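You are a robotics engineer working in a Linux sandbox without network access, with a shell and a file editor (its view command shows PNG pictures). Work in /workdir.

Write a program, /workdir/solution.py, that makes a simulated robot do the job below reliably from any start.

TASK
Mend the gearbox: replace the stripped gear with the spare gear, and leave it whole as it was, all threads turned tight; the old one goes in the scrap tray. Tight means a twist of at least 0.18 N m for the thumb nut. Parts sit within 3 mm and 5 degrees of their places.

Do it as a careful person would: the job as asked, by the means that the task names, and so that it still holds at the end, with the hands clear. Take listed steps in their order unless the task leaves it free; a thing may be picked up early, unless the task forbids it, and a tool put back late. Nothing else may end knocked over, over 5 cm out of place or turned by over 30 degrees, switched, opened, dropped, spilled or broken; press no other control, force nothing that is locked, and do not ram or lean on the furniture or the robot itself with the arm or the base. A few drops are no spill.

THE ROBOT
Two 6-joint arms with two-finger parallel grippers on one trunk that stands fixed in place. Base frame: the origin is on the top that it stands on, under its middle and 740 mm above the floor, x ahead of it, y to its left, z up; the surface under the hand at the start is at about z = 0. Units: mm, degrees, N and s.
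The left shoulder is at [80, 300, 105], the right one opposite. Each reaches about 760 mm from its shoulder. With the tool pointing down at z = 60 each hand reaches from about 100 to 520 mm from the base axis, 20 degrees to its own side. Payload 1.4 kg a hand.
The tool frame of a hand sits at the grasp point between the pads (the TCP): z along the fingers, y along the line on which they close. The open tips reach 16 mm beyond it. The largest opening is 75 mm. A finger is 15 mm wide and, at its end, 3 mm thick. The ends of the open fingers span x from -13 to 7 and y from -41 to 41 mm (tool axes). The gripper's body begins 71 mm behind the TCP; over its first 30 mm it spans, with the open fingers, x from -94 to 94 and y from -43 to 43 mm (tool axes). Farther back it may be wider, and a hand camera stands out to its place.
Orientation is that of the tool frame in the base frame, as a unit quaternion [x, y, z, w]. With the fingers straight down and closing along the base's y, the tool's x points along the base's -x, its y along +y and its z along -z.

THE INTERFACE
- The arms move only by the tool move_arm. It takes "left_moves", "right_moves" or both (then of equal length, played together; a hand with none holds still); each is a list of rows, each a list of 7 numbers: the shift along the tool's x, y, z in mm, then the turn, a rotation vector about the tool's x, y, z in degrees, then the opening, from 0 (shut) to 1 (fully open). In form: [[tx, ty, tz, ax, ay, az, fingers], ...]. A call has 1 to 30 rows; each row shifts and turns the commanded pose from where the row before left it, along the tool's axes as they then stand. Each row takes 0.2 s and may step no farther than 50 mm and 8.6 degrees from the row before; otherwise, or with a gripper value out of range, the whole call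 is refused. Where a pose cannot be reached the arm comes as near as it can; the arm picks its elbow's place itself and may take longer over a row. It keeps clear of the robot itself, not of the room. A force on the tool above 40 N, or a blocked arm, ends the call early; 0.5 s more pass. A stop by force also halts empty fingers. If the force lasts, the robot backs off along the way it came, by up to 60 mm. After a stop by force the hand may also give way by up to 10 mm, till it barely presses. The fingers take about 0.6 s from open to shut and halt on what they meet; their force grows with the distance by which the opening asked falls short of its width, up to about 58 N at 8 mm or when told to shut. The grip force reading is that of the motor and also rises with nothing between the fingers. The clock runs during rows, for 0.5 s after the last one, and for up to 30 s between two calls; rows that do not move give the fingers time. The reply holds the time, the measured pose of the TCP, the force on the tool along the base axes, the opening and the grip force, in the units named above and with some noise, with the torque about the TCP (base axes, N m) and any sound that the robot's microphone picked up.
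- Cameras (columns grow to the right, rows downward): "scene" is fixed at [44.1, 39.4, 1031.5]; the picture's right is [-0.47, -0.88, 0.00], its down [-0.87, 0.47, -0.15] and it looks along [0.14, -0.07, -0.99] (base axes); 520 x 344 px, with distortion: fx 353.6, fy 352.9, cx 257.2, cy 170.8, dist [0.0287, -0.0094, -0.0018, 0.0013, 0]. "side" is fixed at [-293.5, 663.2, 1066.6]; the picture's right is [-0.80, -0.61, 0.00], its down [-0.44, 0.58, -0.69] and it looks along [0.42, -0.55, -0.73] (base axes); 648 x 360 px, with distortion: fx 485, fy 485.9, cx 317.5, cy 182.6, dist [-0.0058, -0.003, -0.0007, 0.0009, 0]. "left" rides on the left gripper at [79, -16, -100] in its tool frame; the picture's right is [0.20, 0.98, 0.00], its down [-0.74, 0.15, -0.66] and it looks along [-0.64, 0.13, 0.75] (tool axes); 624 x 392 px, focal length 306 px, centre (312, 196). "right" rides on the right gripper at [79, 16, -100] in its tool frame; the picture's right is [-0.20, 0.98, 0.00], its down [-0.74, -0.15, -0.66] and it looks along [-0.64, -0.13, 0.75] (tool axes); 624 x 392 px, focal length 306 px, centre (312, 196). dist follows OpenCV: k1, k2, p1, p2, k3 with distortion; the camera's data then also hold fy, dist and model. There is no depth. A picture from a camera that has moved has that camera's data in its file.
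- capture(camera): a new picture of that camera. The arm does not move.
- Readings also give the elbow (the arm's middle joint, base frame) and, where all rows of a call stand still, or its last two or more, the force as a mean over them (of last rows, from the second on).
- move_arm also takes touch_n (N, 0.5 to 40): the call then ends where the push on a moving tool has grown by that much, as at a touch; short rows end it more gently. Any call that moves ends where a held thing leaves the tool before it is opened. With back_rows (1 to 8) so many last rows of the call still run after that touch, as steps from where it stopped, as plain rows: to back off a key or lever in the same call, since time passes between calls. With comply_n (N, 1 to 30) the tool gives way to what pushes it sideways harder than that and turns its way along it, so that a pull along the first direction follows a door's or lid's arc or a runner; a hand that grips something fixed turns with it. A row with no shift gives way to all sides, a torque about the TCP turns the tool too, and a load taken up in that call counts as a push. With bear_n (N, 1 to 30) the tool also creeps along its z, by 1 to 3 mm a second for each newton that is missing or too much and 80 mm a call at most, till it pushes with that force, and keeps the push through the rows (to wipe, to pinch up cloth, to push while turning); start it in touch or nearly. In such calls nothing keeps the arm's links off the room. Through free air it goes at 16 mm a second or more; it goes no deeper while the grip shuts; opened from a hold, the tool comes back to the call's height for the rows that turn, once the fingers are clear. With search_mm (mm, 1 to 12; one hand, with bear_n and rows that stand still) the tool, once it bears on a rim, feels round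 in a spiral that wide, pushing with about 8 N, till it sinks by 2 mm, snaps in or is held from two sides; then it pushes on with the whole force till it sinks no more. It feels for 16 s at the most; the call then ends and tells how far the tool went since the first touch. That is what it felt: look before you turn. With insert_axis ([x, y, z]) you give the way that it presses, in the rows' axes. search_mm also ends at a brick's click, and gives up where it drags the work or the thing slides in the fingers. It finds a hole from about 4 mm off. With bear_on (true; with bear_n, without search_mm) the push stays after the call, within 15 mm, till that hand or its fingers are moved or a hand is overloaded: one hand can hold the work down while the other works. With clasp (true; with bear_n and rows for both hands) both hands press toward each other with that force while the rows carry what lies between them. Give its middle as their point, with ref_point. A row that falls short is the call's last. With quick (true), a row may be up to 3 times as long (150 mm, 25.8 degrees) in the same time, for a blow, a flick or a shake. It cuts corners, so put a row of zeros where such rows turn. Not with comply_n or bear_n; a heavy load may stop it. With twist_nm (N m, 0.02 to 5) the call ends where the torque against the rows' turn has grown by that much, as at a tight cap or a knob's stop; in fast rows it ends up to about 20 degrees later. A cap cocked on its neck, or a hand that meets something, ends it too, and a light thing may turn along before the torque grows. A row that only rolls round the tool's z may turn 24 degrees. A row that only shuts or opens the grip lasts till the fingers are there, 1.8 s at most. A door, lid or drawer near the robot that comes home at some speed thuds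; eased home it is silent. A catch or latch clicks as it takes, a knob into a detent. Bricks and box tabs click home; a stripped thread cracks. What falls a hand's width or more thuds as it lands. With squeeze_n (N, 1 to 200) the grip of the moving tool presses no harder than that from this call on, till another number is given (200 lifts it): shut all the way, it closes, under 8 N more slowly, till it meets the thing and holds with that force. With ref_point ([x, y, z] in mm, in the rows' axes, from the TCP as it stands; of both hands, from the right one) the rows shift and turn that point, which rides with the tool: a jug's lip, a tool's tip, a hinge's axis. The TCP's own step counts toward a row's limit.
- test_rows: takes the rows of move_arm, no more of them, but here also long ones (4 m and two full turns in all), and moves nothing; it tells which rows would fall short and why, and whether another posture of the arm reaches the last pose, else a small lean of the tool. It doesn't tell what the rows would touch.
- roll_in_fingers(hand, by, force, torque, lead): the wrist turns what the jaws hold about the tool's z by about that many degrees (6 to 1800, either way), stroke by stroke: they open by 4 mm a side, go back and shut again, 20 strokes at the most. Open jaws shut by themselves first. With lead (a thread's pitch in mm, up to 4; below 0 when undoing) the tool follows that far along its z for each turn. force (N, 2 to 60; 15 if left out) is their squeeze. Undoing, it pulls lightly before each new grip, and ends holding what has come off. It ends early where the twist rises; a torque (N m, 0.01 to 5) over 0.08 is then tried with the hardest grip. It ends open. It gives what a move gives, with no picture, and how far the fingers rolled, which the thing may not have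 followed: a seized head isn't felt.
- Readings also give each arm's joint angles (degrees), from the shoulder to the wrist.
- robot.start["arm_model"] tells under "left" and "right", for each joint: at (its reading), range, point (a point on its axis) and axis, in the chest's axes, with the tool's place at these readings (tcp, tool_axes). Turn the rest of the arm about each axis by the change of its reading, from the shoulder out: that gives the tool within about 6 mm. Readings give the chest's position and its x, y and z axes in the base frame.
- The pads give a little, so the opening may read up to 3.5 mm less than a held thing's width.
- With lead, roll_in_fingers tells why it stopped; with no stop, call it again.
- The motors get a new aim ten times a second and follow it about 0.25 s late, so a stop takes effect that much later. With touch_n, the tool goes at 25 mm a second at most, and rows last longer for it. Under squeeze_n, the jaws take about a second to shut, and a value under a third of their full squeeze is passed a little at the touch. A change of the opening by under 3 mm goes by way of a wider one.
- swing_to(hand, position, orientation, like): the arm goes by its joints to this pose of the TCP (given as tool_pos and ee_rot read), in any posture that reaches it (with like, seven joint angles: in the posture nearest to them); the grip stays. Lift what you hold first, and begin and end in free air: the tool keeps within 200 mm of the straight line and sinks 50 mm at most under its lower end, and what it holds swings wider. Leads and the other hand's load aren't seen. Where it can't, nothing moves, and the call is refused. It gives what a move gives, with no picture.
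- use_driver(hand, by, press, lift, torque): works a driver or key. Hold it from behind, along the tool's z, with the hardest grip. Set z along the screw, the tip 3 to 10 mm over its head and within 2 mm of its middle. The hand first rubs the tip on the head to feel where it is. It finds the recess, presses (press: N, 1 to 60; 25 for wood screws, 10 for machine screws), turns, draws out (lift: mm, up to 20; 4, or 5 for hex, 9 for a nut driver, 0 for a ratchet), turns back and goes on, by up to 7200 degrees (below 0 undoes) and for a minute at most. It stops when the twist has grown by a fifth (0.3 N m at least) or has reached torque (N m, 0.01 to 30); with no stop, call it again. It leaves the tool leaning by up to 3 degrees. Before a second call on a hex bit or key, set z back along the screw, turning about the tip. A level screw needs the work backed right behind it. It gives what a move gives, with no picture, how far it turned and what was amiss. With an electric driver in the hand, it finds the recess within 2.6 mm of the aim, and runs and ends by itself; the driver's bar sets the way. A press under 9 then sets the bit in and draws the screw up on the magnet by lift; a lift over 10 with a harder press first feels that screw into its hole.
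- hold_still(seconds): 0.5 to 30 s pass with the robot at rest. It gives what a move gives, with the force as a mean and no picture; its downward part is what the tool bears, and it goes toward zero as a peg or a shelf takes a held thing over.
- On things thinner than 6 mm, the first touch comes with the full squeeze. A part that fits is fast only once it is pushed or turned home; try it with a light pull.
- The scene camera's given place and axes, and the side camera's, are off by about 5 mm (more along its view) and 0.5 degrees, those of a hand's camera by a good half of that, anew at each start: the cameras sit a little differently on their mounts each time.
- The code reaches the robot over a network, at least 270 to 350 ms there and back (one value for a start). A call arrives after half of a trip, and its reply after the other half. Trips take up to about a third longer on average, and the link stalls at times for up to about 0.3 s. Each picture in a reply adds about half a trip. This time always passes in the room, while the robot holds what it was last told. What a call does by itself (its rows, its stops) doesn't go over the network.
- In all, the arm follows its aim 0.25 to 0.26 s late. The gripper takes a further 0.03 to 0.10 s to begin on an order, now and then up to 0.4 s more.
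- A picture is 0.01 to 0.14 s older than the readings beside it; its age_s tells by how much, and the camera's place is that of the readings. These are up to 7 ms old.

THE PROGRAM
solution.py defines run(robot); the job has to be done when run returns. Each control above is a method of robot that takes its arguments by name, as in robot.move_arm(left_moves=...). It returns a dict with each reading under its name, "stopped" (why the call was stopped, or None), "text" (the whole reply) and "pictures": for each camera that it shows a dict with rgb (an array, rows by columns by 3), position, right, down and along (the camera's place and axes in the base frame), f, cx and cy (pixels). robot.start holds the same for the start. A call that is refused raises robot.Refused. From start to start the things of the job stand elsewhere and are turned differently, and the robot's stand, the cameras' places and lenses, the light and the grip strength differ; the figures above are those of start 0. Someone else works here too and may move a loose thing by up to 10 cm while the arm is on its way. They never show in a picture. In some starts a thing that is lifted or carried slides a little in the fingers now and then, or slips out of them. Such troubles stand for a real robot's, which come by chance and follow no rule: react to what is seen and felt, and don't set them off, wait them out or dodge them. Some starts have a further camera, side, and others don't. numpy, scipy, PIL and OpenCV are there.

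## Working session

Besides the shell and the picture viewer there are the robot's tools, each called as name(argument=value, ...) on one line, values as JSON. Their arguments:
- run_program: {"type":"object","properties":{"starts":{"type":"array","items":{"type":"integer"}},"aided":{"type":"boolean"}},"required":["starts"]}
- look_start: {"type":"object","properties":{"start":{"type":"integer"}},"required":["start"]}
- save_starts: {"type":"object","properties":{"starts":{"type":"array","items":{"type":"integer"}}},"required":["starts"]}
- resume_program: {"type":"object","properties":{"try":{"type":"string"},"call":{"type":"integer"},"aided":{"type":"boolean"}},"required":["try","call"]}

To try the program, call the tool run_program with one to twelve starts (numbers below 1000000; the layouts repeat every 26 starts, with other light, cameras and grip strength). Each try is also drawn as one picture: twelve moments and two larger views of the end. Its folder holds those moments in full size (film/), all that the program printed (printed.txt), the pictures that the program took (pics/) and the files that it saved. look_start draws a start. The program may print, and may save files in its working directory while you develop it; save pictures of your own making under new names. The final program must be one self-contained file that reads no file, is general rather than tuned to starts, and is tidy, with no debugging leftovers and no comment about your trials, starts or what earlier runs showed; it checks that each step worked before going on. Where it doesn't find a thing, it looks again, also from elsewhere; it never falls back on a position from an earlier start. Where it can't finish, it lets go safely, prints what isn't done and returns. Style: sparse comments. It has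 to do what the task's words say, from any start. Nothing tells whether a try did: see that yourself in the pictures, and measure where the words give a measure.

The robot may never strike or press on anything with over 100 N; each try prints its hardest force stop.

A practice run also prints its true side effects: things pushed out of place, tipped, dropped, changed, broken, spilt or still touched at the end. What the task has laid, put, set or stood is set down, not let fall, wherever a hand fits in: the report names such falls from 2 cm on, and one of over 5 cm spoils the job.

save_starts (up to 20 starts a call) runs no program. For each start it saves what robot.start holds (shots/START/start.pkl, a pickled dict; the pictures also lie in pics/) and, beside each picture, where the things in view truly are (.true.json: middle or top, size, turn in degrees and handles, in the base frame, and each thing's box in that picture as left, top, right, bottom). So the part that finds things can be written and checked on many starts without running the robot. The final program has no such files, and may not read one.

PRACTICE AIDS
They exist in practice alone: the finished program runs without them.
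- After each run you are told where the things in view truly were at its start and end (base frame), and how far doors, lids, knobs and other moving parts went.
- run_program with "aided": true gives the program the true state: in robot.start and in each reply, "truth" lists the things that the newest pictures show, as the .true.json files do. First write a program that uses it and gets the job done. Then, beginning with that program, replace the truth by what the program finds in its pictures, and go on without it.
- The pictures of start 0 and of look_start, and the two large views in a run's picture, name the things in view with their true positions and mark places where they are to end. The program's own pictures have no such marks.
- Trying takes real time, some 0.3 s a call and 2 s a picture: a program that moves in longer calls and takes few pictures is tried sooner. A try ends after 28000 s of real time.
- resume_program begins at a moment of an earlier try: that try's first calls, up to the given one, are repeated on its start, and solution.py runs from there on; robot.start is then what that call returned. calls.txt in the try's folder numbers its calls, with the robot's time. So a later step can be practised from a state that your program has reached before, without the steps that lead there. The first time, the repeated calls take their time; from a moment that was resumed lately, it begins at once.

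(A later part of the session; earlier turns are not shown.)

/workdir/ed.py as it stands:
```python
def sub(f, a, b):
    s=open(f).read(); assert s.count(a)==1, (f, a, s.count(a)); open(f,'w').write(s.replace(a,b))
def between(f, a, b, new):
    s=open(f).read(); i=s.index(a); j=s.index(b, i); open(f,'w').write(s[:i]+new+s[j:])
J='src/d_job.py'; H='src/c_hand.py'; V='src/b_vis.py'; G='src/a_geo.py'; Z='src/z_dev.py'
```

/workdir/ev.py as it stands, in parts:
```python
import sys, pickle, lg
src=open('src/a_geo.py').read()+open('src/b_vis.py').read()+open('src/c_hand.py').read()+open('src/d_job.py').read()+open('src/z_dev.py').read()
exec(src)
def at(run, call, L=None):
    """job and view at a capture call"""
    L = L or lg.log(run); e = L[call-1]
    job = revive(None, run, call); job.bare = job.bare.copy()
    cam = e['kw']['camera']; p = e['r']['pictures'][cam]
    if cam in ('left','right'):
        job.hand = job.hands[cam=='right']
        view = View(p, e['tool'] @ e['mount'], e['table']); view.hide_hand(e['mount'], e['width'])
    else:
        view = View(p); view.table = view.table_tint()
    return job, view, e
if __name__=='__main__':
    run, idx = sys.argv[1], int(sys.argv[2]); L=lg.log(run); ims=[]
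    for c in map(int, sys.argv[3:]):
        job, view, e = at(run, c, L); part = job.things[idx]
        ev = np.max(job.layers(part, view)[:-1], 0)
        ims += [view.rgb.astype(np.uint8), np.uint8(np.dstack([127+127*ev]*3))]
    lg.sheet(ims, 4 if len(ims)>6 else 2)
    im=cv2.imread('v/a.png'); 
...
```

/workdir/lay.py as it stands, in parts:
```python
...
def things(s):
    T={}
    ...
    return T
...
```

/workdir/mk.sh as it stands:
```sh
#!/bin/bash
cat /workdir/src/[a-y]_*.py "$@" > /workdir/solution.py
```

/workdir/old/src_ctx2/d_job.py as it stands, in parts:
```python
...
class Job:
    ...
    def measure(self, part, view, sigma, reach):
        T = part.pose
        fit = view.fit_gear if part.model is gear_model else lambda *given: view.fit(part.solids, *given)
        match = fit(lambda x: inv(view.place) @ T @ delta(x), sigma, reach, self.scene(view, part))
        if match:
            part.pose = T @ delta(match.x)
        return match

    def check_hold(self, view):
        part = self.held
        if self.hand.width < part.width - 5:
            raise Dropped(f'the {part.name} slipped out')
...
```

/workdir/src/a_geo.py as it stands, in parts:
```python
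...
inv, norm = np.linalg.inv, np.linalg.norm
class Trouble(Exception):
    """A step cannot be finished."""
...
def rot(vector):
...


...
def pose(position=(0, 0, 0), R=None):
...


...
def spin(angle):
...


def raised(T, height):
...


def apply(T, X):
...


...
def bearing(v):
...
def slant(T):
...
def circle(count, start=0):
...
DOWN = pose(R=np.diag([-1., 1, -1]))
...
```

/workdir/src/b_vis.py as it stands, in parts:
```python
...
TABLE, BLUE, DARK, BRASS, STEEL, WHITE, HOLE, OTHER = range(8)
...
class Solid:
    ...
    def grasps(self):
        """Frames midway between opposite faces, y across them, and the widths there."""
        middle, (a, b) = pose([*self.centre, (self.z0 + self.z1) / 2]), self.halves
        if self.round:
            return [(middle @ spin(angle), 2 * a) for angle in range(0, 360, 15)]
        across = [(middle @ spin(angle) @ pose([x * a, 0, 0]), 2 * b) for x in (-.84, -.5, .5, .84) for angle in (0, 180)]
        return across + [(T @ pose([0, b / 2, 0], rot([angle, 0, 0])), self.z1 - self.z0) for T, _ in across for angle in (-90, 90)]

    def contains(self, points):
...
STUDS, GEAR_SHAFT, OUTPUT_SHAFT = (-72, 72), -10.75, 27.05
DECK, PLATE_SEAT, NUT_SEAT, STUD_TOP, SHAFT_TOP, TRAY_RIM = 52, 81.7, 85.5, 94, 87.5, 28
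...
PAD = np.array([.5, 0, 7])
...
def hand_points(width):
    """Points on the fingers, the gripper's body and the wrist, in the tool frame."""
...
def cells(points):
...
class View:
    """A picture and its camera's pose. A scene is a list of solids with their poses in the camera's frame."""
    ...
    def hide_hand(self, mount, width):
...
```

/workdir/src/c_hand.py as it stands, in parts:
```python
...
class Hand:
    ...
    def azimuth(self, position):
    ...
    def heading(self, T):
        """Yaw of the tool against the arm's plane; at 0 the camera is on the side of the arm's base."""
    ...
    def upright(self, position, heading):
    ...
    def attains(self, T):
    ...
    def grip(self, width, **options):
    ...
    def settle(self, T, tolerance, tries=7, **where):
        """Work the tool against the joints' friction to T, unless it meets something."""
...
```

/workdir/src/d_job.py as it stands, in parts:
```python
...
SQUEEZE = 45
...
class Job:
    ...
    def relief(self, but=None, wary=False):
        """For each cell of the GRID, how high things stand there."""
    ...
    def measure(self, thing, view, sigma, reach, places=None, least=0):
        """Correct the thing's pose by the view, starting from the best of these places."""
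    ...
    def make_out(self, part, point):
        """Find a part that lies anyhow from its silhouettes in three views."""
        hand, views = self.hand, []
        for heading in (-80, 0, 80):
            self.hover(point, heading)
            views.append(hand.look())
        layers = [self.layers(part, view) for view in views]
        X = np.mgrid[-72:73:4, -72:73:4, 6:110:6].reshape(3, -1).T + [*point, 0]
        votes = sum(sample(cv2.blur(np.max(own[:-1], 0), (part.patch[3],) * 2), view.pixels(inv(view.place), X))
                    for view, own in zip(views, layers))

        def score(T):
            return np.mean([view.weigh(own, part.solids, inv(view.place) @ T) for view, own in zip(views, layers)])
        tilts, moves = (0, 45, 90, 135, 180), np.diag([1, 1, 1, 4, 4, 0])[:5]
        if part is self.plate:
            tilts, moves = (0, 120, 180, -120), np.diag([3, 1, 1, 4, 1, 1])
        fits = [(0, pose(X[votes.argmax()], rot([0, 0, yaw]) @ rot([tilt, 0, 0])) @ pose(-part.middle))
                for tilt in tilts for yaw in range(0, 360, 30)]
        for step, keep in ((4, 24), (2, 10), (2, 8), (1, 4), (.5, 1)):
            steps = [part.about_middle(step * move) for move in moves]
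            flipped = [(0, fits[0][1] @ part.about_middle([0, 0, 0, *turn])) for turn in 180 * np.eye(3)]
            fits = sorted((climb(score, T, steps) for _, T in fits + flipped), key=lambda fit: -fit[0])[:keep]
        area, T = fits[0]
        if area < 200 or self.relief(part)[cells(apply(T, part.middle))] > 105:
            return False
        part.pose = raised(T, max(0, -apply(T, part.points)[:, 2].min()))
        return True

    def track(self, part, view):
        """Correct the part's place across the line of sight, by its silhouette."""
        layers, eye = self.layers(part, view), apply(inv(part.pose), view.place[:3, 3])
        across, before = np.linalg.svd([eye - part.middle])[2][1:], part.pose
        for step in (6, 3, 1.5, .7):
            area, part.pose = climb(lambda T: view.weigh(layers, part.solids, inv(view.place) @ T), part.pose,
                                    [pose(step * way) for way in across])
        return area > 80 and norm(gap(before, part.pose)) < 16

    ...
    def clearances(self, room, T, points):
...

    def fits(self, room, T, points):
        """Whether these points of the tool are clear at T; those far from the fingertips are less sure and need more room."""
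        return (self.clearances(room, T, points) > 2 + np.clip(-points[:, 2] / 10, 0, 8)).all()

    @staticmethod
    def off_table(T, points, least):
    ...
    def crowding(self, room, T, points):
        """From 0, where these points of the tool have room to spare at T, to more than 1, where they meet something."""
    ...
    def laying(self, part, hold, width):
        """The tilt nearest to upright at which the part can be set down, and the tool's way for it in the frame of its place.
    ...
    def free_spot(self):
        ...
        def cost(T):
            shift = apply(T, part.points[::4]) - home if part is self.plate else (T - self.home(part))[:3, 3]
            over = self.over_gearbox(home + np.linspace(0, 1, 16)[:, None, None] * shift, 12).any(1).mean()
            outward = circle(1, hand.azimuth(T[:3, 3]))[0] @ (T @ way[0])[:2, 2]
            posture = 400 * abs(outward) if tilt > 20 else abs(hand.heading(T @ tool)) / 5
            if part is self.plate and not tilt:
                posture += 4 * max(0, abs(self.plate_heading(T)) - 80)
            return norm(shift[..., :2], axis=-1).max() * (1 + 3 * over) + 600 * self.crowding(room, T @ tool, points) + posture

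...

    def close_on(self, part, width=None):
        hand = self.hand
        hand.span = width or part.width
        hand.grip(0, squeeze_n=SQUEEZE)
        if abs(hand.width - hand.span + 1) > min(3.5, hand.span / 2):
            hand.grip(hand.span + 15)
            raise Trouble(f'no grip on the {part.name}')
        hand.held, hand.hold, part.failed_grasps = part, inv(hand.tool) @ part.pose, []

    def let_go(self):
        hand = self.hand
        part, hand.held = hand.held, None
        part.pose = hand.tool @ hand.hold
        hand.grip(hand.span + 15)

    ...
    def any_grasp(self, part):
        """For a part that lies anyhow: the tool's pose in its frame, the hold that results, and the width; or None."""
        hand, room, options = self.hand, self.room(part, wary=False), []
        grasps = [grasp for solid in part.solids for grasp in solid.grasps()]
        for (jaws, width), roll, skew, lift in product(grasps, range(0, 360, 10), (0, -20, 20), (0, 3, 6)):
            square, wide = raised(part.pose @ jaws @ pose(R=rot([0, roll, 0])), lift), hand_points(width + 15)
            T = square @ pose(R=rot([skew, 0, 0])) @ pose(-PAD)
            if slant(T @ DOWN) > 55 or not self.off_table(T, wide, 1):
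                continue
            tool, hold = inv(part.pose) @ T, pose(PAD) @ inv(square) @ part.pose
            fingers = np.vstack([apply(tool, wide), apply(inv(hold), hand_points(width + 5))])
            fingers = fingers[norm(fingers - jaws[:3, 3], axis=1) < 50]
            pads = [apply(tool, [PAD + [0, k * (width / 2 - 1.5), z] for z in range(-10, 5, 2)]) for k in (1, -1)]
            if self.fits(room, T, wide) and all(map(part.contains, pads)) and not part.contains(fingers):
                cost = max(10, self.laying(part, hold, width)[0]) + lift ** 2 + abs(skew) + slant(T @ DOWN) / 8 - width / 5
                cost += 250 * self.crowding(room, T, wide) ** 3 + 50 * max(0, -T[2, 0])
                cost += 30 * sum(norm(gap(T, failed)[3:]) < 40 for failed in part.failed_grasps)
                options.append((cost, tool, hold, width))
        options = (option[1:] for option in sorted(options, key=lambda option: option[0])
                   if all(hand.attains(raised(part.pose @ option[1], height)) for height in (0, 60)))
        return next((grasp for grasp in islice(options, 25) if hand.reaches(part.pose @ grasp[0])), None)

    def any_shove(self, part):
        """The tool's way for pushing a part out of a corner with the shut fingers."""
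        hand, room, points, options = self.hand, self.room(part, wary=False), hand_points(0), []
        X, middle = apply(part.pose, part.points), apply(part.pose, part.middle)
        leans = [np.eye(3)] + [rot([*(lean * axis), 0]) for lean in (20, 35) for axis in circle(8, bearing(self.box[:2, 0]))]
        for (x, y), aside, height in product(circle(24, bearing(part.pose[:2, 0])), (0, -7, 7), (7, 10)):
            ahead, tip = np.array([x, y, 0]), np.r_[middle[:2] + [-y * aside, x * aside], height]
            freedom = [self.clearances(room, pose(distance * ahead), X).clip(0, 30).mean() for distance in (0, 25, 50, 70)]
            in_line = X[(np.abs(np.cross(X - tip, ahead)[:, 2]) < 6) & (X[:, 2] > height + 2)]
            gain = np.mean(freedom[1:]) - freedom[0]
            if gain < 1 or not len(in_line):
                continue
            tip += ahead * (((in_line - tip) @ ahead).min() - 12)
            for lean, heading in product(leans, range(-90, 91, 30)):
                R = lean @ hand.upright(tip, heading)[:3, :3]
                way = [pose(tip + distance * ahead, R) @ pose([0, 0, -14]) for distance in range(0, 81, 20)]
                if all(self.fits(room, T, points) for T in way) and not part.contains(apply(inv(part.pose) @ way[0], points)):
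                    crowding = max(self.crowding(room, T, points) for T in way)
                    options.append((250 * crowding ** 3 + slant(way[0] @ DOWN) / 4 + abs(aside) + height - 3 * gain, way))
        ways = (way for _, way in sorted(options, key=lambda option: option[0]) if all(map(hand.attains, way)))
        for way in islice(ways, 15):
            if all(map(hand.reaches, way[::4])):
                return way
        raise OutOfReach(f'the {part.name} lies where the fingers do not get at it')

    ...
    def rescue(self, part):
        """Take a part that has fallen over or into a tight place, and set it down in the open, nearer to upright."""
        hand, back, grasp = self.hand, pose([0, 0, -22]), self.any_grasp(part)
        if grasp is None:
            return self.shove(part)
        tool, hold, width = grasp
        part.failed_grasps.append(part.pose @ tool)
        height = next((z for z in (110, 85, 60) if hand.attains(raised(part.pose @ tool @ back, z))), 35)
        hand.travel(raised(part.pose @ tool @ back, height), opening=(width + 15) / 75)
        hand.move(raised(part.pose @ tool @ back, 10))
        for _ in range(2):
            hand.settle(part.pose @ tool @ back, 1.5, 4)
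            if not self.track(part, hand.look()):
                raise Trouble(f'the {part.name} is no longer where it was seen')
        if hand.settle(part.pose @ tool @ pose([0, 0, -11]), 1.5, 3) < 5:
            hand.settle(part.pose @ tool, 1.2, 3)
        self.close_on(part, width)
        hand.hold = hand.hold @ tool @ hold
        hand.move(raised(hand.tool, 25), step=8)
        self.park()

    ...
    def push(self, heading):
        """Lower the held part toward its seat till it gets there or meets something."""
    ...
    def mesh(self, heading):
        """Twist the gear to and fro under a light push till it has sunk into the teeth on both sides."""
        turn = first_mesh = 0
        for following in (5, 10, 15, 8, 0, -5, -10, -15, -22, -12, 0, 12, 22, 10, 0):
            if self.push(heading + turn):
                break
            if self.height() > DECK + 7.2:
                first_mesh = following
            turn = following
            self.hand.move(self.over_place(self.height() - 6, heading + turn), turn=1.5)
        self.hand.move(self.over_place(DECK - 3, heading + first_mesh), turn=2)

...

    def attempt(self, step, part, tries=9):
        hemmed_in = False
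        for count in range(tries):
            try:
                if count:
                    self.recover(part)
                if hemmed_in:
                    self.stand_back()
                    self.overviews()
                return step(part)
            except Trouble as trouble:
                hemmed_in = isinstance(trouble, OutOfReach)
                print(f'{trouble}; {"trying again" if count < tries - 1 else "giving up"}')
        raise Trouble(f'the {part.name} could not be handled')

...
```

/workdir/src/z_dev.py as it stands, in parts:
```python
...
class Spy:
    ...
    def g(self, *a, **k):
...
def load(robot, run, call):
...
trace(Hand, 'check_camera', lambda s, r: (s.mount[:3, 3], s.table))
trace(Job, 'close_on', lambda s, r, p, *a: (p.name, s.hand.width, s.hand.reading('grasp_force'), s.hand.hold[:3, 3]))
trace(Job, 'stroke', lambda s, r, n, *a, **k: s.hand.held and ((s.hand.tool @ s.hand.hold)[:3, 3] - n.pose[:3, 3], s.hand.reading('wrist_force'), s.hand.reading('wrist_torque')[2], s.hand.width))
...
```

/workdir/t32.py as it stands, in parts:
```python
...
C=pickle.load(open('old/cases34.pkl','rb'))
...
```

```bash
cd /workdir && python mkcases.py && cat > t35.py <<'EOF'
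from t32 import *
def two(k):
    c=C[k]
    if 'gear' in c['name'] or not c['truth']: return None
    st=pickle.load(open(f"runs/{c['run']}/states.pkl",'rb')); job=load(None,c['run'],max(s for s in st if s<=c['call']))
    e=c['views'][0]; h=job.hand=job.hands[e['kw']['camera']=='right']; h.held=None
    for p,(T,f) in zip(job.things,e['parts']): p.pose,p.fitted=T,f
    part=min([p for p in job.things if p.name==c['name']],key=lambda p: 1e5*p.fitted + (0 if p.pose is None or slant(p.pose)>5 or p.pose[2,3]==0 else 1e3) )
    views=[]
    for e in c['views']:
        p=e['r']['pictures'][e['kw']['camera']]; v=View(dict(p,rgb=cv2.imdecode(p['rgb'],1)), e['tool']@e['mount'], e['table']); v.hide_hand(e['mount'],e['width']); views.append(v)
    it=iter(views); h.look=lambda: next(it); job.hover=lambda *a: None
    if not job.make_out(part,c['point']): return f'{k} missed'
    off=apply(job.box,[OUTPUT_SHAFT,0,0])[:2]-c['pin']['centre'][:2]
    def err():
        mid=apply(part.pose,(part.points.max(0)+part.points.min(0))/2)
        return f"{slant(part.pose):4.0f} {np.round(mid-np.r_[off,0]-c['truth']['centre']).astype(int)}"
    s=f"{k} {c['name'][-5:]} true {c['truth']['tilt']} | "+err()
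    for v in views:
        m=job.measure(part,v,[3,3,3,5,3 if part is job.plate else 5,3],10); s+=f' | {m.share:.2f} {m.count} '+(err() if m else '')
    return s
if __name__=='__main__':
    for s in Pool(2).imap(two, range(len(C))):
        if s: real_print(s)
EOF
OMP_NUM_THREADS=1 timeout 570 python t35.py
```

```text
110
0 plate true 15 |   22 [3 0 2] | 0.39 77  | 0.49 107  | 0.33 58 
1 plate true 15 |   16 [ 0 -1  3] | 0.83 184   16 [ 1 -1  2] | 0.87 242   15 [ 0 -1  2] | 0.86 155   14 [ 0 -1  1]
2 plate true 15 |   16 [ 1 -2  1] | 0.83 158   16 [ 1 -2  1] | 0.87 243   16 [ 0 -1  1] | 0.87 204   13 [0 0 0]
11 plate true 5 |    9 [-1  0  3] | 0.89 176    6 [-2  1  1] | 0.93 211    5 [-2  0 -1] | 0.88 190    5 [-1  0  0]
12 plate true 0 |    5 [0 0 3] | 0.94 224    1 [-1  1  2] | 0.88 156    1 [-1  1  3] | 0.92 136    1 [1 1 3]
13 b nut true 87 |   88 [-2  1  6] | 1.00 68   86 [-2  1  7] | 0.94 48   84 [-4  1  7] | 0.96 52   88 [-2  1  7]
14 plate true 180 |  178 [-1 -1  0] | 1.00 102  178 [-1  0  2] | 1.00 133  178 [-2  0  2] | 1.00 98  179 [-2 -1  4]
15 plate true 180 |  173 [1 1 2] | 0.97 111  176 [0 1 3] | 0.97 135  179 [-1  1  1] | 0.98 121  179 [-1  0  3]
16 plate true 180 |  175 [-1 -1  0] | 0.99 141  171 [-1 -1  2] | 1.00 132  177 [-2  0  2] | 1.00 99  178 [-2 -1  4]
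17 plate true 180 |  168 [1 2 1] | 0.90 104  176 [0 2 4] | 0.96 135  178 [-1  1  2] | 0.95 87  178 [-1  0  4]
19 plate true 180 |  178 [-1 -1  0] | 1.00 102  178 [-2 -1  2] | 1.00 133  178 [-2  0  2] | 0.99 97  179 [-2 -1  4]
20 plate true 180 |  180 [1 0 0] | 0.99 103  179 [0 0 1] | 0.99 132  179 [0 1 1] | 1.00 95  180 [-1  0  3]
21 plate true 180 |  170 [2 2 1] | 0.99 122  176 [1 1 2] | 0.91 61  178 [1 1 2] | 0.96 77  178 [2 2 3]
22 plate true 180 |  178 [1 0 0] | 1.00 104  178 [0 0 1] | 1.00 132  179 [-1  1  1] | 0.99 95  179 [-1  0  3]
23 plate true 180 |  168 [1 2 1] | 0.99 122  176 [1 1 2] | 0.92 87  176 [0 1 2] | 0.94 76  177 [1 2 3]
24 plate true 180 |  177 [0 0 0] | 1.00 104  177 [-1  1  1] | 0.99 131  179 [-1  1  1] | 1.00 98  179 [-1  0  3]
25 plate true 180 |  168 [1 2 2] | 0.99 120  175 [1 1 3] | 0.81 68  177 [1 1 2] | 0.91 77  177 [1 2 4]
26 plate true 180 |  174 [ 1 -2  1] | 0.99 141  171 [ 0 -1  1] | 1.00 131  177 [-1  1  0] | 1.00 95  179 [-1 -1  2]
27 plate true 180 |  168 [1 2 1] | 1.00 121  175 [1 1 2] | 0.88 81  176 [1 1 2] | 0.95 76  177 [1 2 2]
28 plate true 180 |  176 [-1 -2  0] | 1.00 101  176 [-1 -1  2] | 1.00 133  178 [-2  0  2] | 1.00 99  179 [-2 -1  4]
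29 plate true 180 |  172 [ 0 -2  1] | 1.00 120  175 [-1  0  0] | 1.00 139  177 [-1  1  1] | 1.00 130  178 [-1  0  3]
30 plate true 180 |  177 [ 0 -1  0] | 1.00 102  177 [-1 -1  2] | 1.00 132  179 [-2  0  2] | 1.00 99  179 [-2 -1  4]
31 plate true 180 |  174 [-1 -2  1] | 1.00 97  178 [-1  0  3] | 0.97 130  180 [-1  0  2] | 0.96 139  179 [-1 -1  3]
32 b nut true 87 |   90 [ 0 -2  1] | 0.97 59   87 [ 0 -1  1] | 0.89 48   86 [ 0 -2  1] | 0.94 50   90 [ 1 -2  1]
42 b nut true 40 |   41 [-2  3  0] | 0.79 52   40 [-1  1 -2] | 0.99 68   38 [-1  2  0] | 0.97 61   39 [-2  2  1]
43 b nut true 180 |  180 [-2  0  3] | 1.00 52  179 [-2  0  3] | 0.83 49  179 [-2  1  2] | 0.64 37  178 [-2  2  2]
44 b nut true 87 |   86 [-2  0  2] | 0.98 53   89 [-2  1  2] | 0.77 40   90 [-2  2  2] | 0.93 63   86 [-2  0  2]
46 plate true 0 |    3 [-1  0  1] | 0.89 196    1 [-1  0  1] | 0.90 211    0 [-1  1  1] | 0.90 222    1 [-2  1  0]
47 plate true 180 |  174 [-2  2  1] | 1.00 144  177 [-2  2  1] | 1.00 67  178 [-2  2  1] | 1.00 71  178 [-2  2  0]
48 plate true 180 |  173 [ 1 -1  2] | 1.00 118  178 [-1  0  0] | 1.00 115  179 [0 1 0] | 1.00 122  178 [-2  1  2]
51 plate true 0 |    1 [1 0 1] | 0.93 224    0 [0 1 1] | 0.88 185    1 [-1  0  2] | 0.92 144    1 [1 0 3]
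52 plate true 0 |    4 [0 0 2] | 0.92 257    1 [-1  0  1] | 0.90 207    1 [-1  1  0] | 0.90 196    1 [-1  0  1]
53 b nut true 87 |   93 [-1 -1  1] | 0.98 64   88 [-1 -1  2] | 0.96 52   86 [-2  0  2] | 0.88 43   88 [-1 -2  1]
54 b nut true 87 |   88 [-1 -2  1] | 0.98 51   89 [-2 -1  2] | 0.96 51   89 [-2 -1  3] | 1.00 68   85 [-2 -3  3]
55 b nut true 90 |   88 [-1 -2  3] | 0.98 53   90 [-2 -1  3] | 1.00 52   91 [-2 -1  4] | 0.98 63   87 [-1 -2  4]
56 b nut true 90 |   90 [-2 -3  4] | 1.00 54   91 [-2 -3  4] | 1.00 52   92 [-2 -2  4] | 1.00 64   87 [-2 -3  4]
57 b nut true 90 |   88 [-2 -3  5] | 0.98 53   90 [-2 -3  5] | 1.00 51   91 [-2 -1  4] | 0.97 62   88 [-2 -3  4]
58 plate true 18 |   20 [ 0 -1  1] | 0.90 153   18 [-1 -1  0] | 0.86 242   18 [-2 -1  0] | 0.83 191   17 [-1 -3  0]
72 plate true 0 |    1 [-1  0  0] | 0.89 189    1 [-1  0  0] | 0.90 218    1 [-2  1  0] | 0.91 232    1 [-2  0 -1]
74 b nut true 87 |   91 [-1  1  5] | 0.90 43   87 [-1  1  5] | 1.00 35   82 [-1  3  6] | 0.85 28   81 [-1  1  6]
75 b nut true 90 |   89 [0 2 1] | 1.00 84   91 [0 0 1] | 0.98 53   91 [0 3 0] | 0.74 39   91 [-1  2  0]
76 b nut true 87 |   87 [-1  2  1] | 1.00 52   89 [0 2 1] | 0.87 46   88 [-1  3  2] | 0.99 67   86 [-2  2  1]
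81 plate true 0 |    1 [-1  2  0] | 0.86 181    0 [-1  1  0] | 0.91 211    1 [-2  2  1] | 0.90 218    1 [-2  1  1]
82 b nut true 180 |  176 [0 1 1] | 0.88 30  176 [-1  1  0] | 0.90 37  176 [-1  0  1] | 0.94 17  177 [0 1 1]
83 b nut true 180 |   15 [-2  1  1] | 0.85 45   15 [-2  1  0] | 0.78 39   13 [-3  1  1] | 0.63 17   15 [-1  0  0]
84 b nut true 180 |   10 [-1  1  1] | 0.81 43   12 [-1  1 -1] | 0.75 36   11 [-2  1 -1] | 0.71 20   12 [-1  0 -1]
85 b nut true 180 |  171 [-1  1  3] | 0.79 34  172 [-1  0  3] | 0.95 40  173 [-2  1  3] | 1.00 18  173 [-1  0  2]
86 b nut true 180 |  176 [-1  1  4] | 0.92 33  176 [-1  1  3] | 0.93 42  176 [-1  1  3] | 0.94 16  176 [-1  1  3]
87 b nut true 180 |   19 [-2 -1  2] | 0.60 30  | 0.91 52   17 [-3 -1  1] | 0.83 30   17 [-2 -1  0]
88 b nut true 180 |   23 [-1 -1  2] | 0.67 35   23 [-2  0  1] | 0.69 40   22 [-4  0  0] | 0.67 20   23 [-1 -1  0]
89 b nut true 180 |   15 [-1  2  1] | 0.89 47   15 [-1  2  1] | 0.74 34   15 [-2  1  1] | 0.73 19   15 [-2  0  0]
90 b nut true 180 |  172 [-1 -1  1] | 0.85 35  173 [-1 -1  2] | 1.00 46  173 [-2 -1  1] | 0.89 48  174 [-1 -2  1]
91 b nut true 180 |  176 [-1 -1  1] | 0.76 29  177 [-1 -2  1] | 1.00 46  177 [-2 -1  1] | 0.87 47  178 [-1 -2  1]
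92 b nut true 180 |  176 [-1 -1  1] | 0.91 30  176 [-1 -1  0] | 1.00 44  176 [-2 -1  1] | 0.92 45  178 [-1 -3  1]
93 b nut true 180 |  174 [-1 -2  1] | 0.91 32  174 [-1 -2  1] | 1.00 44  174 [-2 -2  1] | 0.87 48  176 [-1 -3  1]
94 plate true 180 |  175 [0 1 2] | 1.00 119  178 [-3  2  1] | 0.98 112  179 [-3  0 -1] | 0.99 102  179 [-1 -1  0]
95 plate true 119 |  132 [ 1  1 15] | 0.67 49  128 [ 1  1 15] | 0.30 45  | 0.23 32 
96 plate true 119 |  120 [ 0 -1  1] | 0.97 83  121 [ 0 -1  1] | 0.86 155  115 [-2 -2  0] | 0.74 84  119 [ 0 -1  0]
97 plate true 119 |  119 [ 2 -2 -1] | 0.99 86  121 [ 1 -1 -1] | 0.88 172  116 [ 0 -2 -1] | 0.85 82  120 [ 1 -1  0]
99 plate true 119 |  116 [ 1 -1 -5] | 0.98 81  119 [ 1 -1 -5] | 0.91 164  116 [ 1 -1 -4] | 0.78 76  119 [ 0  0 -3]
101 plate true 119 |  120 [ 1 -1 -2] | 1.00 83  120 [ 0 -1 -2] | 0.90 178  116 [-1 -1 -2] | 0.80 78  119 [ 1 -1 -1]
103 plate true 119 |  120 [ 0  0 -1] | 0.96 79  120 [ 0 -1 -2] | 0.88 172  116 [-1 -1 -2] | 0.84 78  119 [ 0  0 -1]
105 plate true 119 |  119 [ 1 -1 -2] | 1.00 83  120 [ 0  0 -1] | 0.91 180  116 [-1 -1 -1] | 0.78 78  119 [ 0 -1 -1]
107 plate true 119 |  120 [ 2 -1 -2] | 1.00 83  120 [ 1 -1 -2] | 0.88 170  115 [ 0 -1 -2] | 0.81 76  119 [ 1  0 -1]
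109 plate true 119 |  118 [ 1 -1 -3] | 0.96 77  120 [ 0  0 -2] | 0.90 177  116 [ 0 -1 -2] | 0.84 79  119 [ 1  0 -1]
```

```bash
cd /workdir && python - <<'EOF'
from ed import *
sub(J, """        part.pose = raised(T, max(0, -apply(T, part.points)[:, 2].min()))
        return True
""", """        part.pose = T
        for view in views * (part is self.plate):
            self.measure(part, view, [3, 3, 3, 5, 3, 3], 10)
        part.pose = raised(part.pose, max(0, -apply(part.pose, part.points)[:, 2].min()))
        return True
""")
sub(J, """        \"\"\"Correct the part's place across the line of sight, by its silhouette.\"\"\"
""", """        \"\"\"Correct the part's place by its edges or, across the line of sight, by its silhouette.\"\"\"
        if part is self.plate and self.measure(part, view, [3, 3, 3, 3, 1.5, 2], 14):
            return True
""")
sub(J, "slant(T @ DOWN) / 8 - width / 5", "slant(T @ DOWN) / 8 - width / 2")
sub(J, "def attempt(self, step, part, tries=9)", "def attempt(self, step, part, tries=12)")
between(J, "    def close_on(self, part, width=None):", "    def let_go(self):", '''    def close_on(self, part, width=None, wider=3.5):
        hand, width = self.hand, width or part.width
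        hand.grip(0, squeeze_n=SQUEEZE)
        if not -min(3.5, width / 2) < hand.width + 1 - width < wider:
            hand.grip(width + 15)
            raise Trouble(f'no grip on the {part.name}')
        hand.held, hand.hold, hand.span = part, inv(hand.tool) @ part.pose, max(width, hand.width)
        part.failed_grasps = []

''')
sub(J, """            hand.settle(part.pose @ tool, 1.2, 3)
        self.close_on(part, width)
""", """            hand.settle(raised(part.pose @ tool, -1.5), 1.2, 3)
        self.close_on(part, width, wider=12)
""")
sub(J, """        turn = first_mesh = 0
        for following in (5, 10, 15, 8, 0, -5, -10, -15, -22, -12, 0, 12, 22, 10, 0):
            if self.push(heading + turn):
                break
            if self.height() > DECK + 7.2:
                first_mesh = following
""", """        turn, first_mesh, on_teeth = 0, 0, DECK + 7.2
        for following in (5, 10, 15, 8, 0, -5, -10, -15, -22, -12, 0, 12, 22, 10, 0):
            if self.push(heading + turn):
                break
            on_teeth = max(on_teeth, self.height() - 2.5)
            if self.height() > on_teeth:
                first_mesh = following
""")
sub(J, """        for (x, y), aside, height in product(circle(24, bearing(part.pose[:2, 0])), (0, -7, 7), (7, 10)):
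""", """        directions = circle(24, bearing((part.pose if part is self.plate else self.box)[:2, 0]))
        for (x, y), aside, height in product(directions, (0, -7, 7), (7, 10)):
""")
sub(J, """            for lean, heading in product(leans, range(-90, 91, 30)):
""", """            for lean, heading in product(leans, np.arange(-105, 105, 30) + (bearing(ahead) - hand.azimuth(tip) + 15) % 30):
""")
sub(V, """        middle, (a, b) = pose([*self.centre, (self.z0 + self.z1) / 2]), self.halves
        if self.round:
            return [(middle @ spin(angle), 2 * a) for angle in range(0, 360, 15)]
""", """        middle, (a, b) = pose([*self.centre, (self.z0 + self.z1) / 2]), self.halves
        if self.round:
            frames = [middle, pose([*self.centre, self.z1 - .5])][:1 + (self.stuff == BRASS)]
            return [(T @ spin(angle), 2 * a) for T in frames for angle in range(0, 360, 15)]
""")
sub(Z, "lambda s, r, p, *a: (p.name, s.hand.width", "lambda s, r, p, *a, **k: (p.name, s.hand.width")
EOF
cat > t36.py <<'EOF'
from ev import *
import time
run,call,idx=sys.argv[1],int(sys.argv[2]),int(sys.argv[3])
job=load(None,run,call); part=job.things[idx]; h=job.hand; h.reaches=lambda T: True
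real_print(apply(inv(job.box),apply(part.pose,part.middle)), slant(part.pose))
t=time.time(); g=job.any_grasp(part)
if g: real_print('grasp', f'w {g[2]:.0f} lean {slant(part.pose @ g[0] @ DOWN):.0f} cam {(part.pose @ g[0])[2, 0]:.1f} heading {h.heading(part.pose @ g[0]):.0f}', apply(inv(g[1]), PAD), job.laying(part,g[1],g[2])[0])
real_print(time.time()-t); t=time.time()
try:
    r=job.any_shove(part); real_print('shove',apply(inv(job.box), r[0][:3, 3]), apply(inv(job.box), r[-1][:3, 3]), round(slant(r[0] @ DOWN)), h.heading(r[0]))
except Trouble as e: real_print(e)
real_print(time.time()-t)
EOF
export OMP_NUM_THREADS=1; python t36.py 035_start22 601 0; python t36.py 035_start27 508 2;  python t36.py 035_start27 525 2; python t36.py 035_start27 456 2;  python t36.py 035_start13 254 3; python t36.py 035_start13 280 3
```

```text
[-111.12  -14.68    4.42] 178.30534226817412
1.1012697219848633
the thumb nut lies where the fingers do not get at it
0.9420895576477051
[ -7.92 -31.14  20.05] 119.95727089633111
2.0557925701141357
shove [ 87.34 -52.75  21.47] [  7.53 -47.25  21.47] 35 -62.62545897171171
1.0951182842254639
[-21.99 -28.14  17.53] 115.97265383960261
1.908991813659668
the bearing plate lies where the fingers do not get at it
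1.5020043849945068
[ -1.27 -57.75  13.76] 173.35754298434304
grasp w 28 lean 30 cam 0.3 heading -67 [-59.64   0.     1.9 ] 80.00000000000003
1.5425615310668945
shove [-96.95 -58.68  20.16] [-17.02 -61.9   20.16] 20 81.72036382535919
1.1067156791687012
[ -2.93 -90.43  14.2 ] 179.97678196944503
grasp w 22 lean 40 cam 0.6 heading -80 [0.  0.  1.5] 96.0
1.524742841720581
shove [-36.6  -76.34  23.16] [  32.68 -116.34   23.16] 20 73.62623775430626
0.8970458507537842
[-18.05 -92.55  13.5 ] 179.98222317270665
grasp w 22 lean 30 cam 0.5 heading 107 [ 0.  -0.   1.5] 106.0
1.5032620429992676
shove [-40.99 -66.49  23.16] [  15.58 -123.05   23.16] 20 56.178458858763804
1.3685448169708252
```

```bash
cd /workdir && cat > t37.py <<'EOF'
from ev import *
import collections
run,call,idx=sys.argv[1],int(sys.argv[2]),int(sys.argv[3])
self=load(None,run,call); part=self.things[idx]; hand=self.hand
if len(sys.argv)>4: part.pose=raised(part.pose,float(sys.argv[4]))
room=self.room(part,wary=False); why=collections.Counter(); options=[]
grasps = [grasp for solid in part.solids for grasp in solid.grasps()]
for (jaws, width), roll, skew, lift in product(grasps, range(0, 360, 10), (0, -20, 20), (0, 3, 6)):
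    square, wide = raised(part.pose @ jaws @ pose(R=rot([0, roll, 0])), lift), hand_points(width + 15)
    T = square @ pose(R=rot([skew, 0, 0])) @ pose(-PAD)
    if slant(T @ DOWN) > 55: continue
    if not self.off_table(T, wide, 1): why[width,'table']+=1; continue
    tool, hold = inv(part.pose) @ T, pose(PAD) @ inv(square) @ part.pose
    fingers = np.vstack([apply(tool, wide), apply(inv(hold), hand_points(width + 5))])
    fingers = fingers[norm(fingers - jaws[:3, 3], axis=1) < 50]
    pads = [apply(tool, [PAD + [0, k * (width / 2 - 1.5), z] for z in range(-10, 5, 2)]) for k in (1, -1)]
    if not all(map(part.contains, pads)): why[width,'pads']+=1; continue
    if part.contains(fingers): why[width,'fingers']+=1; continue
    if not self.fits(room, T, wide): why[width,'room']+=1; continue
    if not all(hand.attains(raised(T, height)) for height in (0, 60)): why[width,'reach']+=1; continue
    tilt=self.laying(part, hold, width)[0]
    cost = max(10, tilt) + lift ** 2 + abs(skew) + slant(T @ DOWN) / 8 - width / 2+250 * self.crowding(room, T, wide) ** 3 + 50 * max(0, -T[2, 0])
    options.append((round(cost),width,round(tilt),lift,skew,round(slant(T@DOWN)),round(self.crowding(room,T,wide),2),round(hand.heading(T))))
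real_print(sorted(why.items()))
for w in {o[1] for o in options}: real_print(sorted(o for o in options if o[1]==w)[:4])
EOF
export OMP_NUM_THREADS=1; python t37.py 035_start13 254 3;python t37.py 035_start13 280 3; python t37.py 035_start27 508 2;  python t37.py 035_start22 601 0
```

```text
[((17.0, 'fingers'), 168), ((17.0, 'table'), 2208), ((22, 'fingers'), 984), ((22, 'pads'), 432), ((22, 'reach'), 62), ((22, 'room'), 129), ((22, 'table'), 624), ((46, 'pads'), 288), ((46, 'reach'), 4), ((46, 'room'), 639), ((46, 'table'), 1440)]
[(198, 46, 96, 6, 0, 40, np.float32(0.59), -7), (207, 46, 106, 6, 0, 30, np.float32(0.62), -7), (219, 46, 126, 3, 0, 10, np.float32(0.73), -7), (233, 46, 116, 6, 0, 20, np.float32(0.7), -7)]
[(99, 22, 96, 3, 0, 40, np.float32(0.0), -141), (99, 22, 96, 3, 0, 40, np.float32(0.0), -125), (99, 22, 96, 3, 0, 40, np.float32(0.0), -110), (99, 22, 96, 3, 0, 40, np.float32(0.0), -95)]
[((17.0, 'fingers'), 120), ((17.0, 'table'), 2256), ((22, 'fingers'), 984), ((22, 'pads'), 432), ((22, 'reach'), 55), ((22, 'room'), 146), ((22, 'table'), 624), ((46, 'pads'), 192), ((46, 'reach'), 16), ((46, 'room'), 613), ((46, 'table'), 1536)]
[(160, 46, 106, 6, 0, 30, np.float32(0.37), -28), (161, 46, 116, 6, 0, 20, np.float32(0.37), -28), (162, 46, 126, 6, 0, 10, np.float32(0.37), -28), (194, 46, 106, 3, 0, 30, np.float32(0.73), 137)]
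[(108, 22, 106, 3, 0, 30, np.float32(0.0), -132), (108, 22, 106, 3, 0, 30, np.float32(0.0), -117), (108, 22, 106, 3, 0, 30, np.float32(0.0), -101), (108, 22, 106, 3, 0, 30, np.float32(0.0), -86)]
[((3.8, 'fingers'), 419), ((3.8, 'pads'), 305), ((3.8, 'room'), 170), ((3.8, 'table'), 402), ((17.5, 'fingers'), 2529), ((17.5, 'pads'), 764), ((17.5, 'room'), 39), ((17.5, 'table'), 2956), ((27.7, 'pads'), 110), ((27.7, 'room'), 17), ((27.7, 'table'), 113)]
[((14, 'fingers'), 612), ((14, 'pads'), 384), ((14, 'room'), 120), ((14, 'table'), 1260), ((25.1, 'room'), 131), ((25.1, 'table'), 4621)]
```

```bash
cd /workdir && cat > t38.py <<'EOF'
from ev import *
run,call,idx=sys.argv[1],int(sys.argv[2]),int(sys.argv[3])
self=load(None,run,call); part=self.things[idx]; hand=self.hand
room, points, options = self.room(part, wary=False), hand_points(0), []
X, middle = apply(part.pose, part.points), apply(part.pose, part.middle)
leans = [np.eye(3)] + [rot([*(lean * axis), 0]) for lean in (20, 35) for axis in circle(8, bearing(self.box[:2, 0]))]
for k,((x, y), aside, height) in enumerate(product(circle(24, bearing(self.box[:2, 0])), (0, -7, 7), (7, 10))):
    ahead, tip = np.array([x, y, 0]), np.r_[middle[:2] + [-y * aside, x * aside], height]
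    freedom = [self.clearances(room, pose(distance * ahead), X).clip(0, 30).mean() for distance in (0, 25, 50, 70)]
    in_line = X[(np.abs(np.cross(X - tip, ahead)[:, 2]) < 6) & (X[:, 2] > height + 2)]
    gain = np.mean(freedom[1:]) - freedom[0]
    if gain < 1 or not len(in_line): continue
    tip += ahead * (((in_line - tip) @ ahead).min() - 12)
    for j,(lean, heading) in enumerate(product(leans, np.arange(-105, 105, 30) + (bearing(ahead) - hand.azimuth(tip) + 15) % 30)):
        R = lean @ hand.upright(tip, heading)[:3, :3]
        way = [pose(tip + distance * ahead, R) @ pose([0, 0, -14]) for distance in range(0, 81, 20)]
        m=[(self.clearances(room, T, points) - 2 - np.clip(-points[:, 2] / 10, 0, 8)) for T in way]
        options.append((round(min(a.min() for a in m),1), k//6*15, aside,height,j//7,round(heading),[round(a.min(),1) for a in m], points[np.min(m,0).argmin()], all(map(hand.attains,way[::4])) if min(a.min() for a in m)>-3 else None))
for o in sorted(options,key=lambda o:-o[0])[:12]: real_print(*o)
r=self.relief(part); c=cells(middle); im=np.uint8(np.clip(r[c[0]-60:c[0]+60,c[1]-60:c[1]+60]*2.5,0,255)); im=cv2.resize(np.dstack([im]*3),None,fx=5,fy=5,interpolation=0); cv2.circle(im,(302,302),31,(0,255,255),1); cv2.imwrite('v/a.png',im)
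EOF
OMP_NUM_THREADS=1 python t38.py 035_start22 601 0 | sed 's/np.float64//g'
```

```text
-0.5 270 7 10 8 -35 [(0.7), (-0.5), (0.2), (5.4), (23.0)] [  8.   7. -13.] True
-0.7 90 -7 10 6 -39 [(-0.7), (1.7), (3.9), (6.7), (9.9)] [-18.8 -43.  -71. ] False
-1.3 270 7 7 8 -35 [(0.7), (-1.3), (-1.3), (3.3), (18.9)] [ -8.   7. -13.] True
-2.1 270 0 10 9 -36 [(-2.1), (-1.3), (0.8), (11.9), (28.3)] [-31. -22. -57.] True
-2.1 270 0 10 9 -6 [(-0.5), (-2.1), (-2.1), (9.5), (27.1)] [-16.   1.  -1.] True
-2.7 90 -7 7 6 -39 [(-2.7), (-0.7), (2.3), (3.6), (5.2)] [-31.33 -43.   -71.  ] False
-2.7 195 0 10 7 -50 [(-2.0), (-2.7), (-2.6), (1.8), (-0.1)] [ 4. -0. -7.] True
-2.7 240 -7 10 8 -6 [(-2.7), (-2.7), (-2.7), (-2.1), (-0.7)] [-20.   5.  -7.] True
-2.7 240 7 10 8 -5 [(-2.0), (-2.7), (-2.6), (-2.7), (8.1)] [-20.  -0.  -7.] True
-2.7 255 7 10 8 -20 [(-2.0), (-2.7), (-2.7), (-2.7), (13.3)] [-20.   5.  -7.] True
-2.7 270 0 10 1 24 [(-2.7), (-2.6), (-2.7), (6.7), (25.5)] [-20.   5.  -7.] True
-2.7 270 0 10 8 -6 [(-2.7), (-2.7), (-2.7), (-0.7), (16.9)] [-20.  -0.  -7.] True
```

View /workdir/v/a.png

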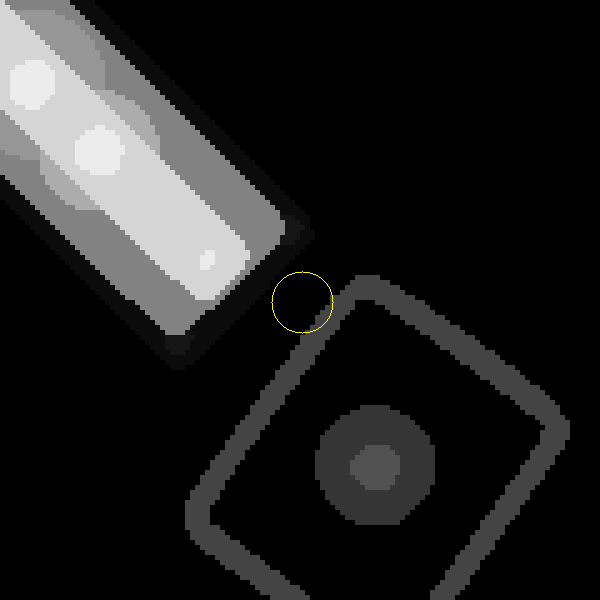

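```bash
cd /workdir && python - <<'EOF'
from ed import *
sub(J, """    def fits(self, room, T, points):
        \"\"\"Whether these points of the tool are clear at T; those far from the fingertips are less sure and need more room.\"\"\"
        return (self.clearances(room, T, points) > 2 + np.clip(-points[:, 2] / 10, 0, 8)).all()
""", """    def fits(self, room, T, points, margin=2):
        \"\"\"Whether these points of the tool are clear at T; those far from the fingertips need more room.\"\"\"
        return (self.clearances(room, T, points) > margin + np.clip(-points[:, 2] / 10, 0, 8)).all()
""")
sub(J, "if all(self.fits(room, T, points) for T in way) and not part.contains(apply(inv(part.pose) @ way[0], points)):", """clear = all(self.fits(room, T, points, .5) for T in way)
                if clear and not part.contains(apply(inv(part.pose) @ way[0], points)):""")
sub(J, """            posture = 400 * abs(outward) if tilt > 20 else abs(hand.heading(T @ tool)) / 5
""", """            posture = abs(hand.heading(T @ tool)) / 5
            if tilt > 20:
                posture = 400 * abs(outward) + 8 * max(0, 90 - room[0][cells(T[:3, 3])])
""")
EOF
export OMP_NUM_THREADS=1; python t36.py 035_start22 601 0; ./mk.sh src/z_dev.py src/zz_drop.py
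```

```text
[-111.12  -14.68    4.42] 178.30534226817412
1.1075654029846191
the thumb nut lies where the fingers do not get at it
0.9198119640350342
```

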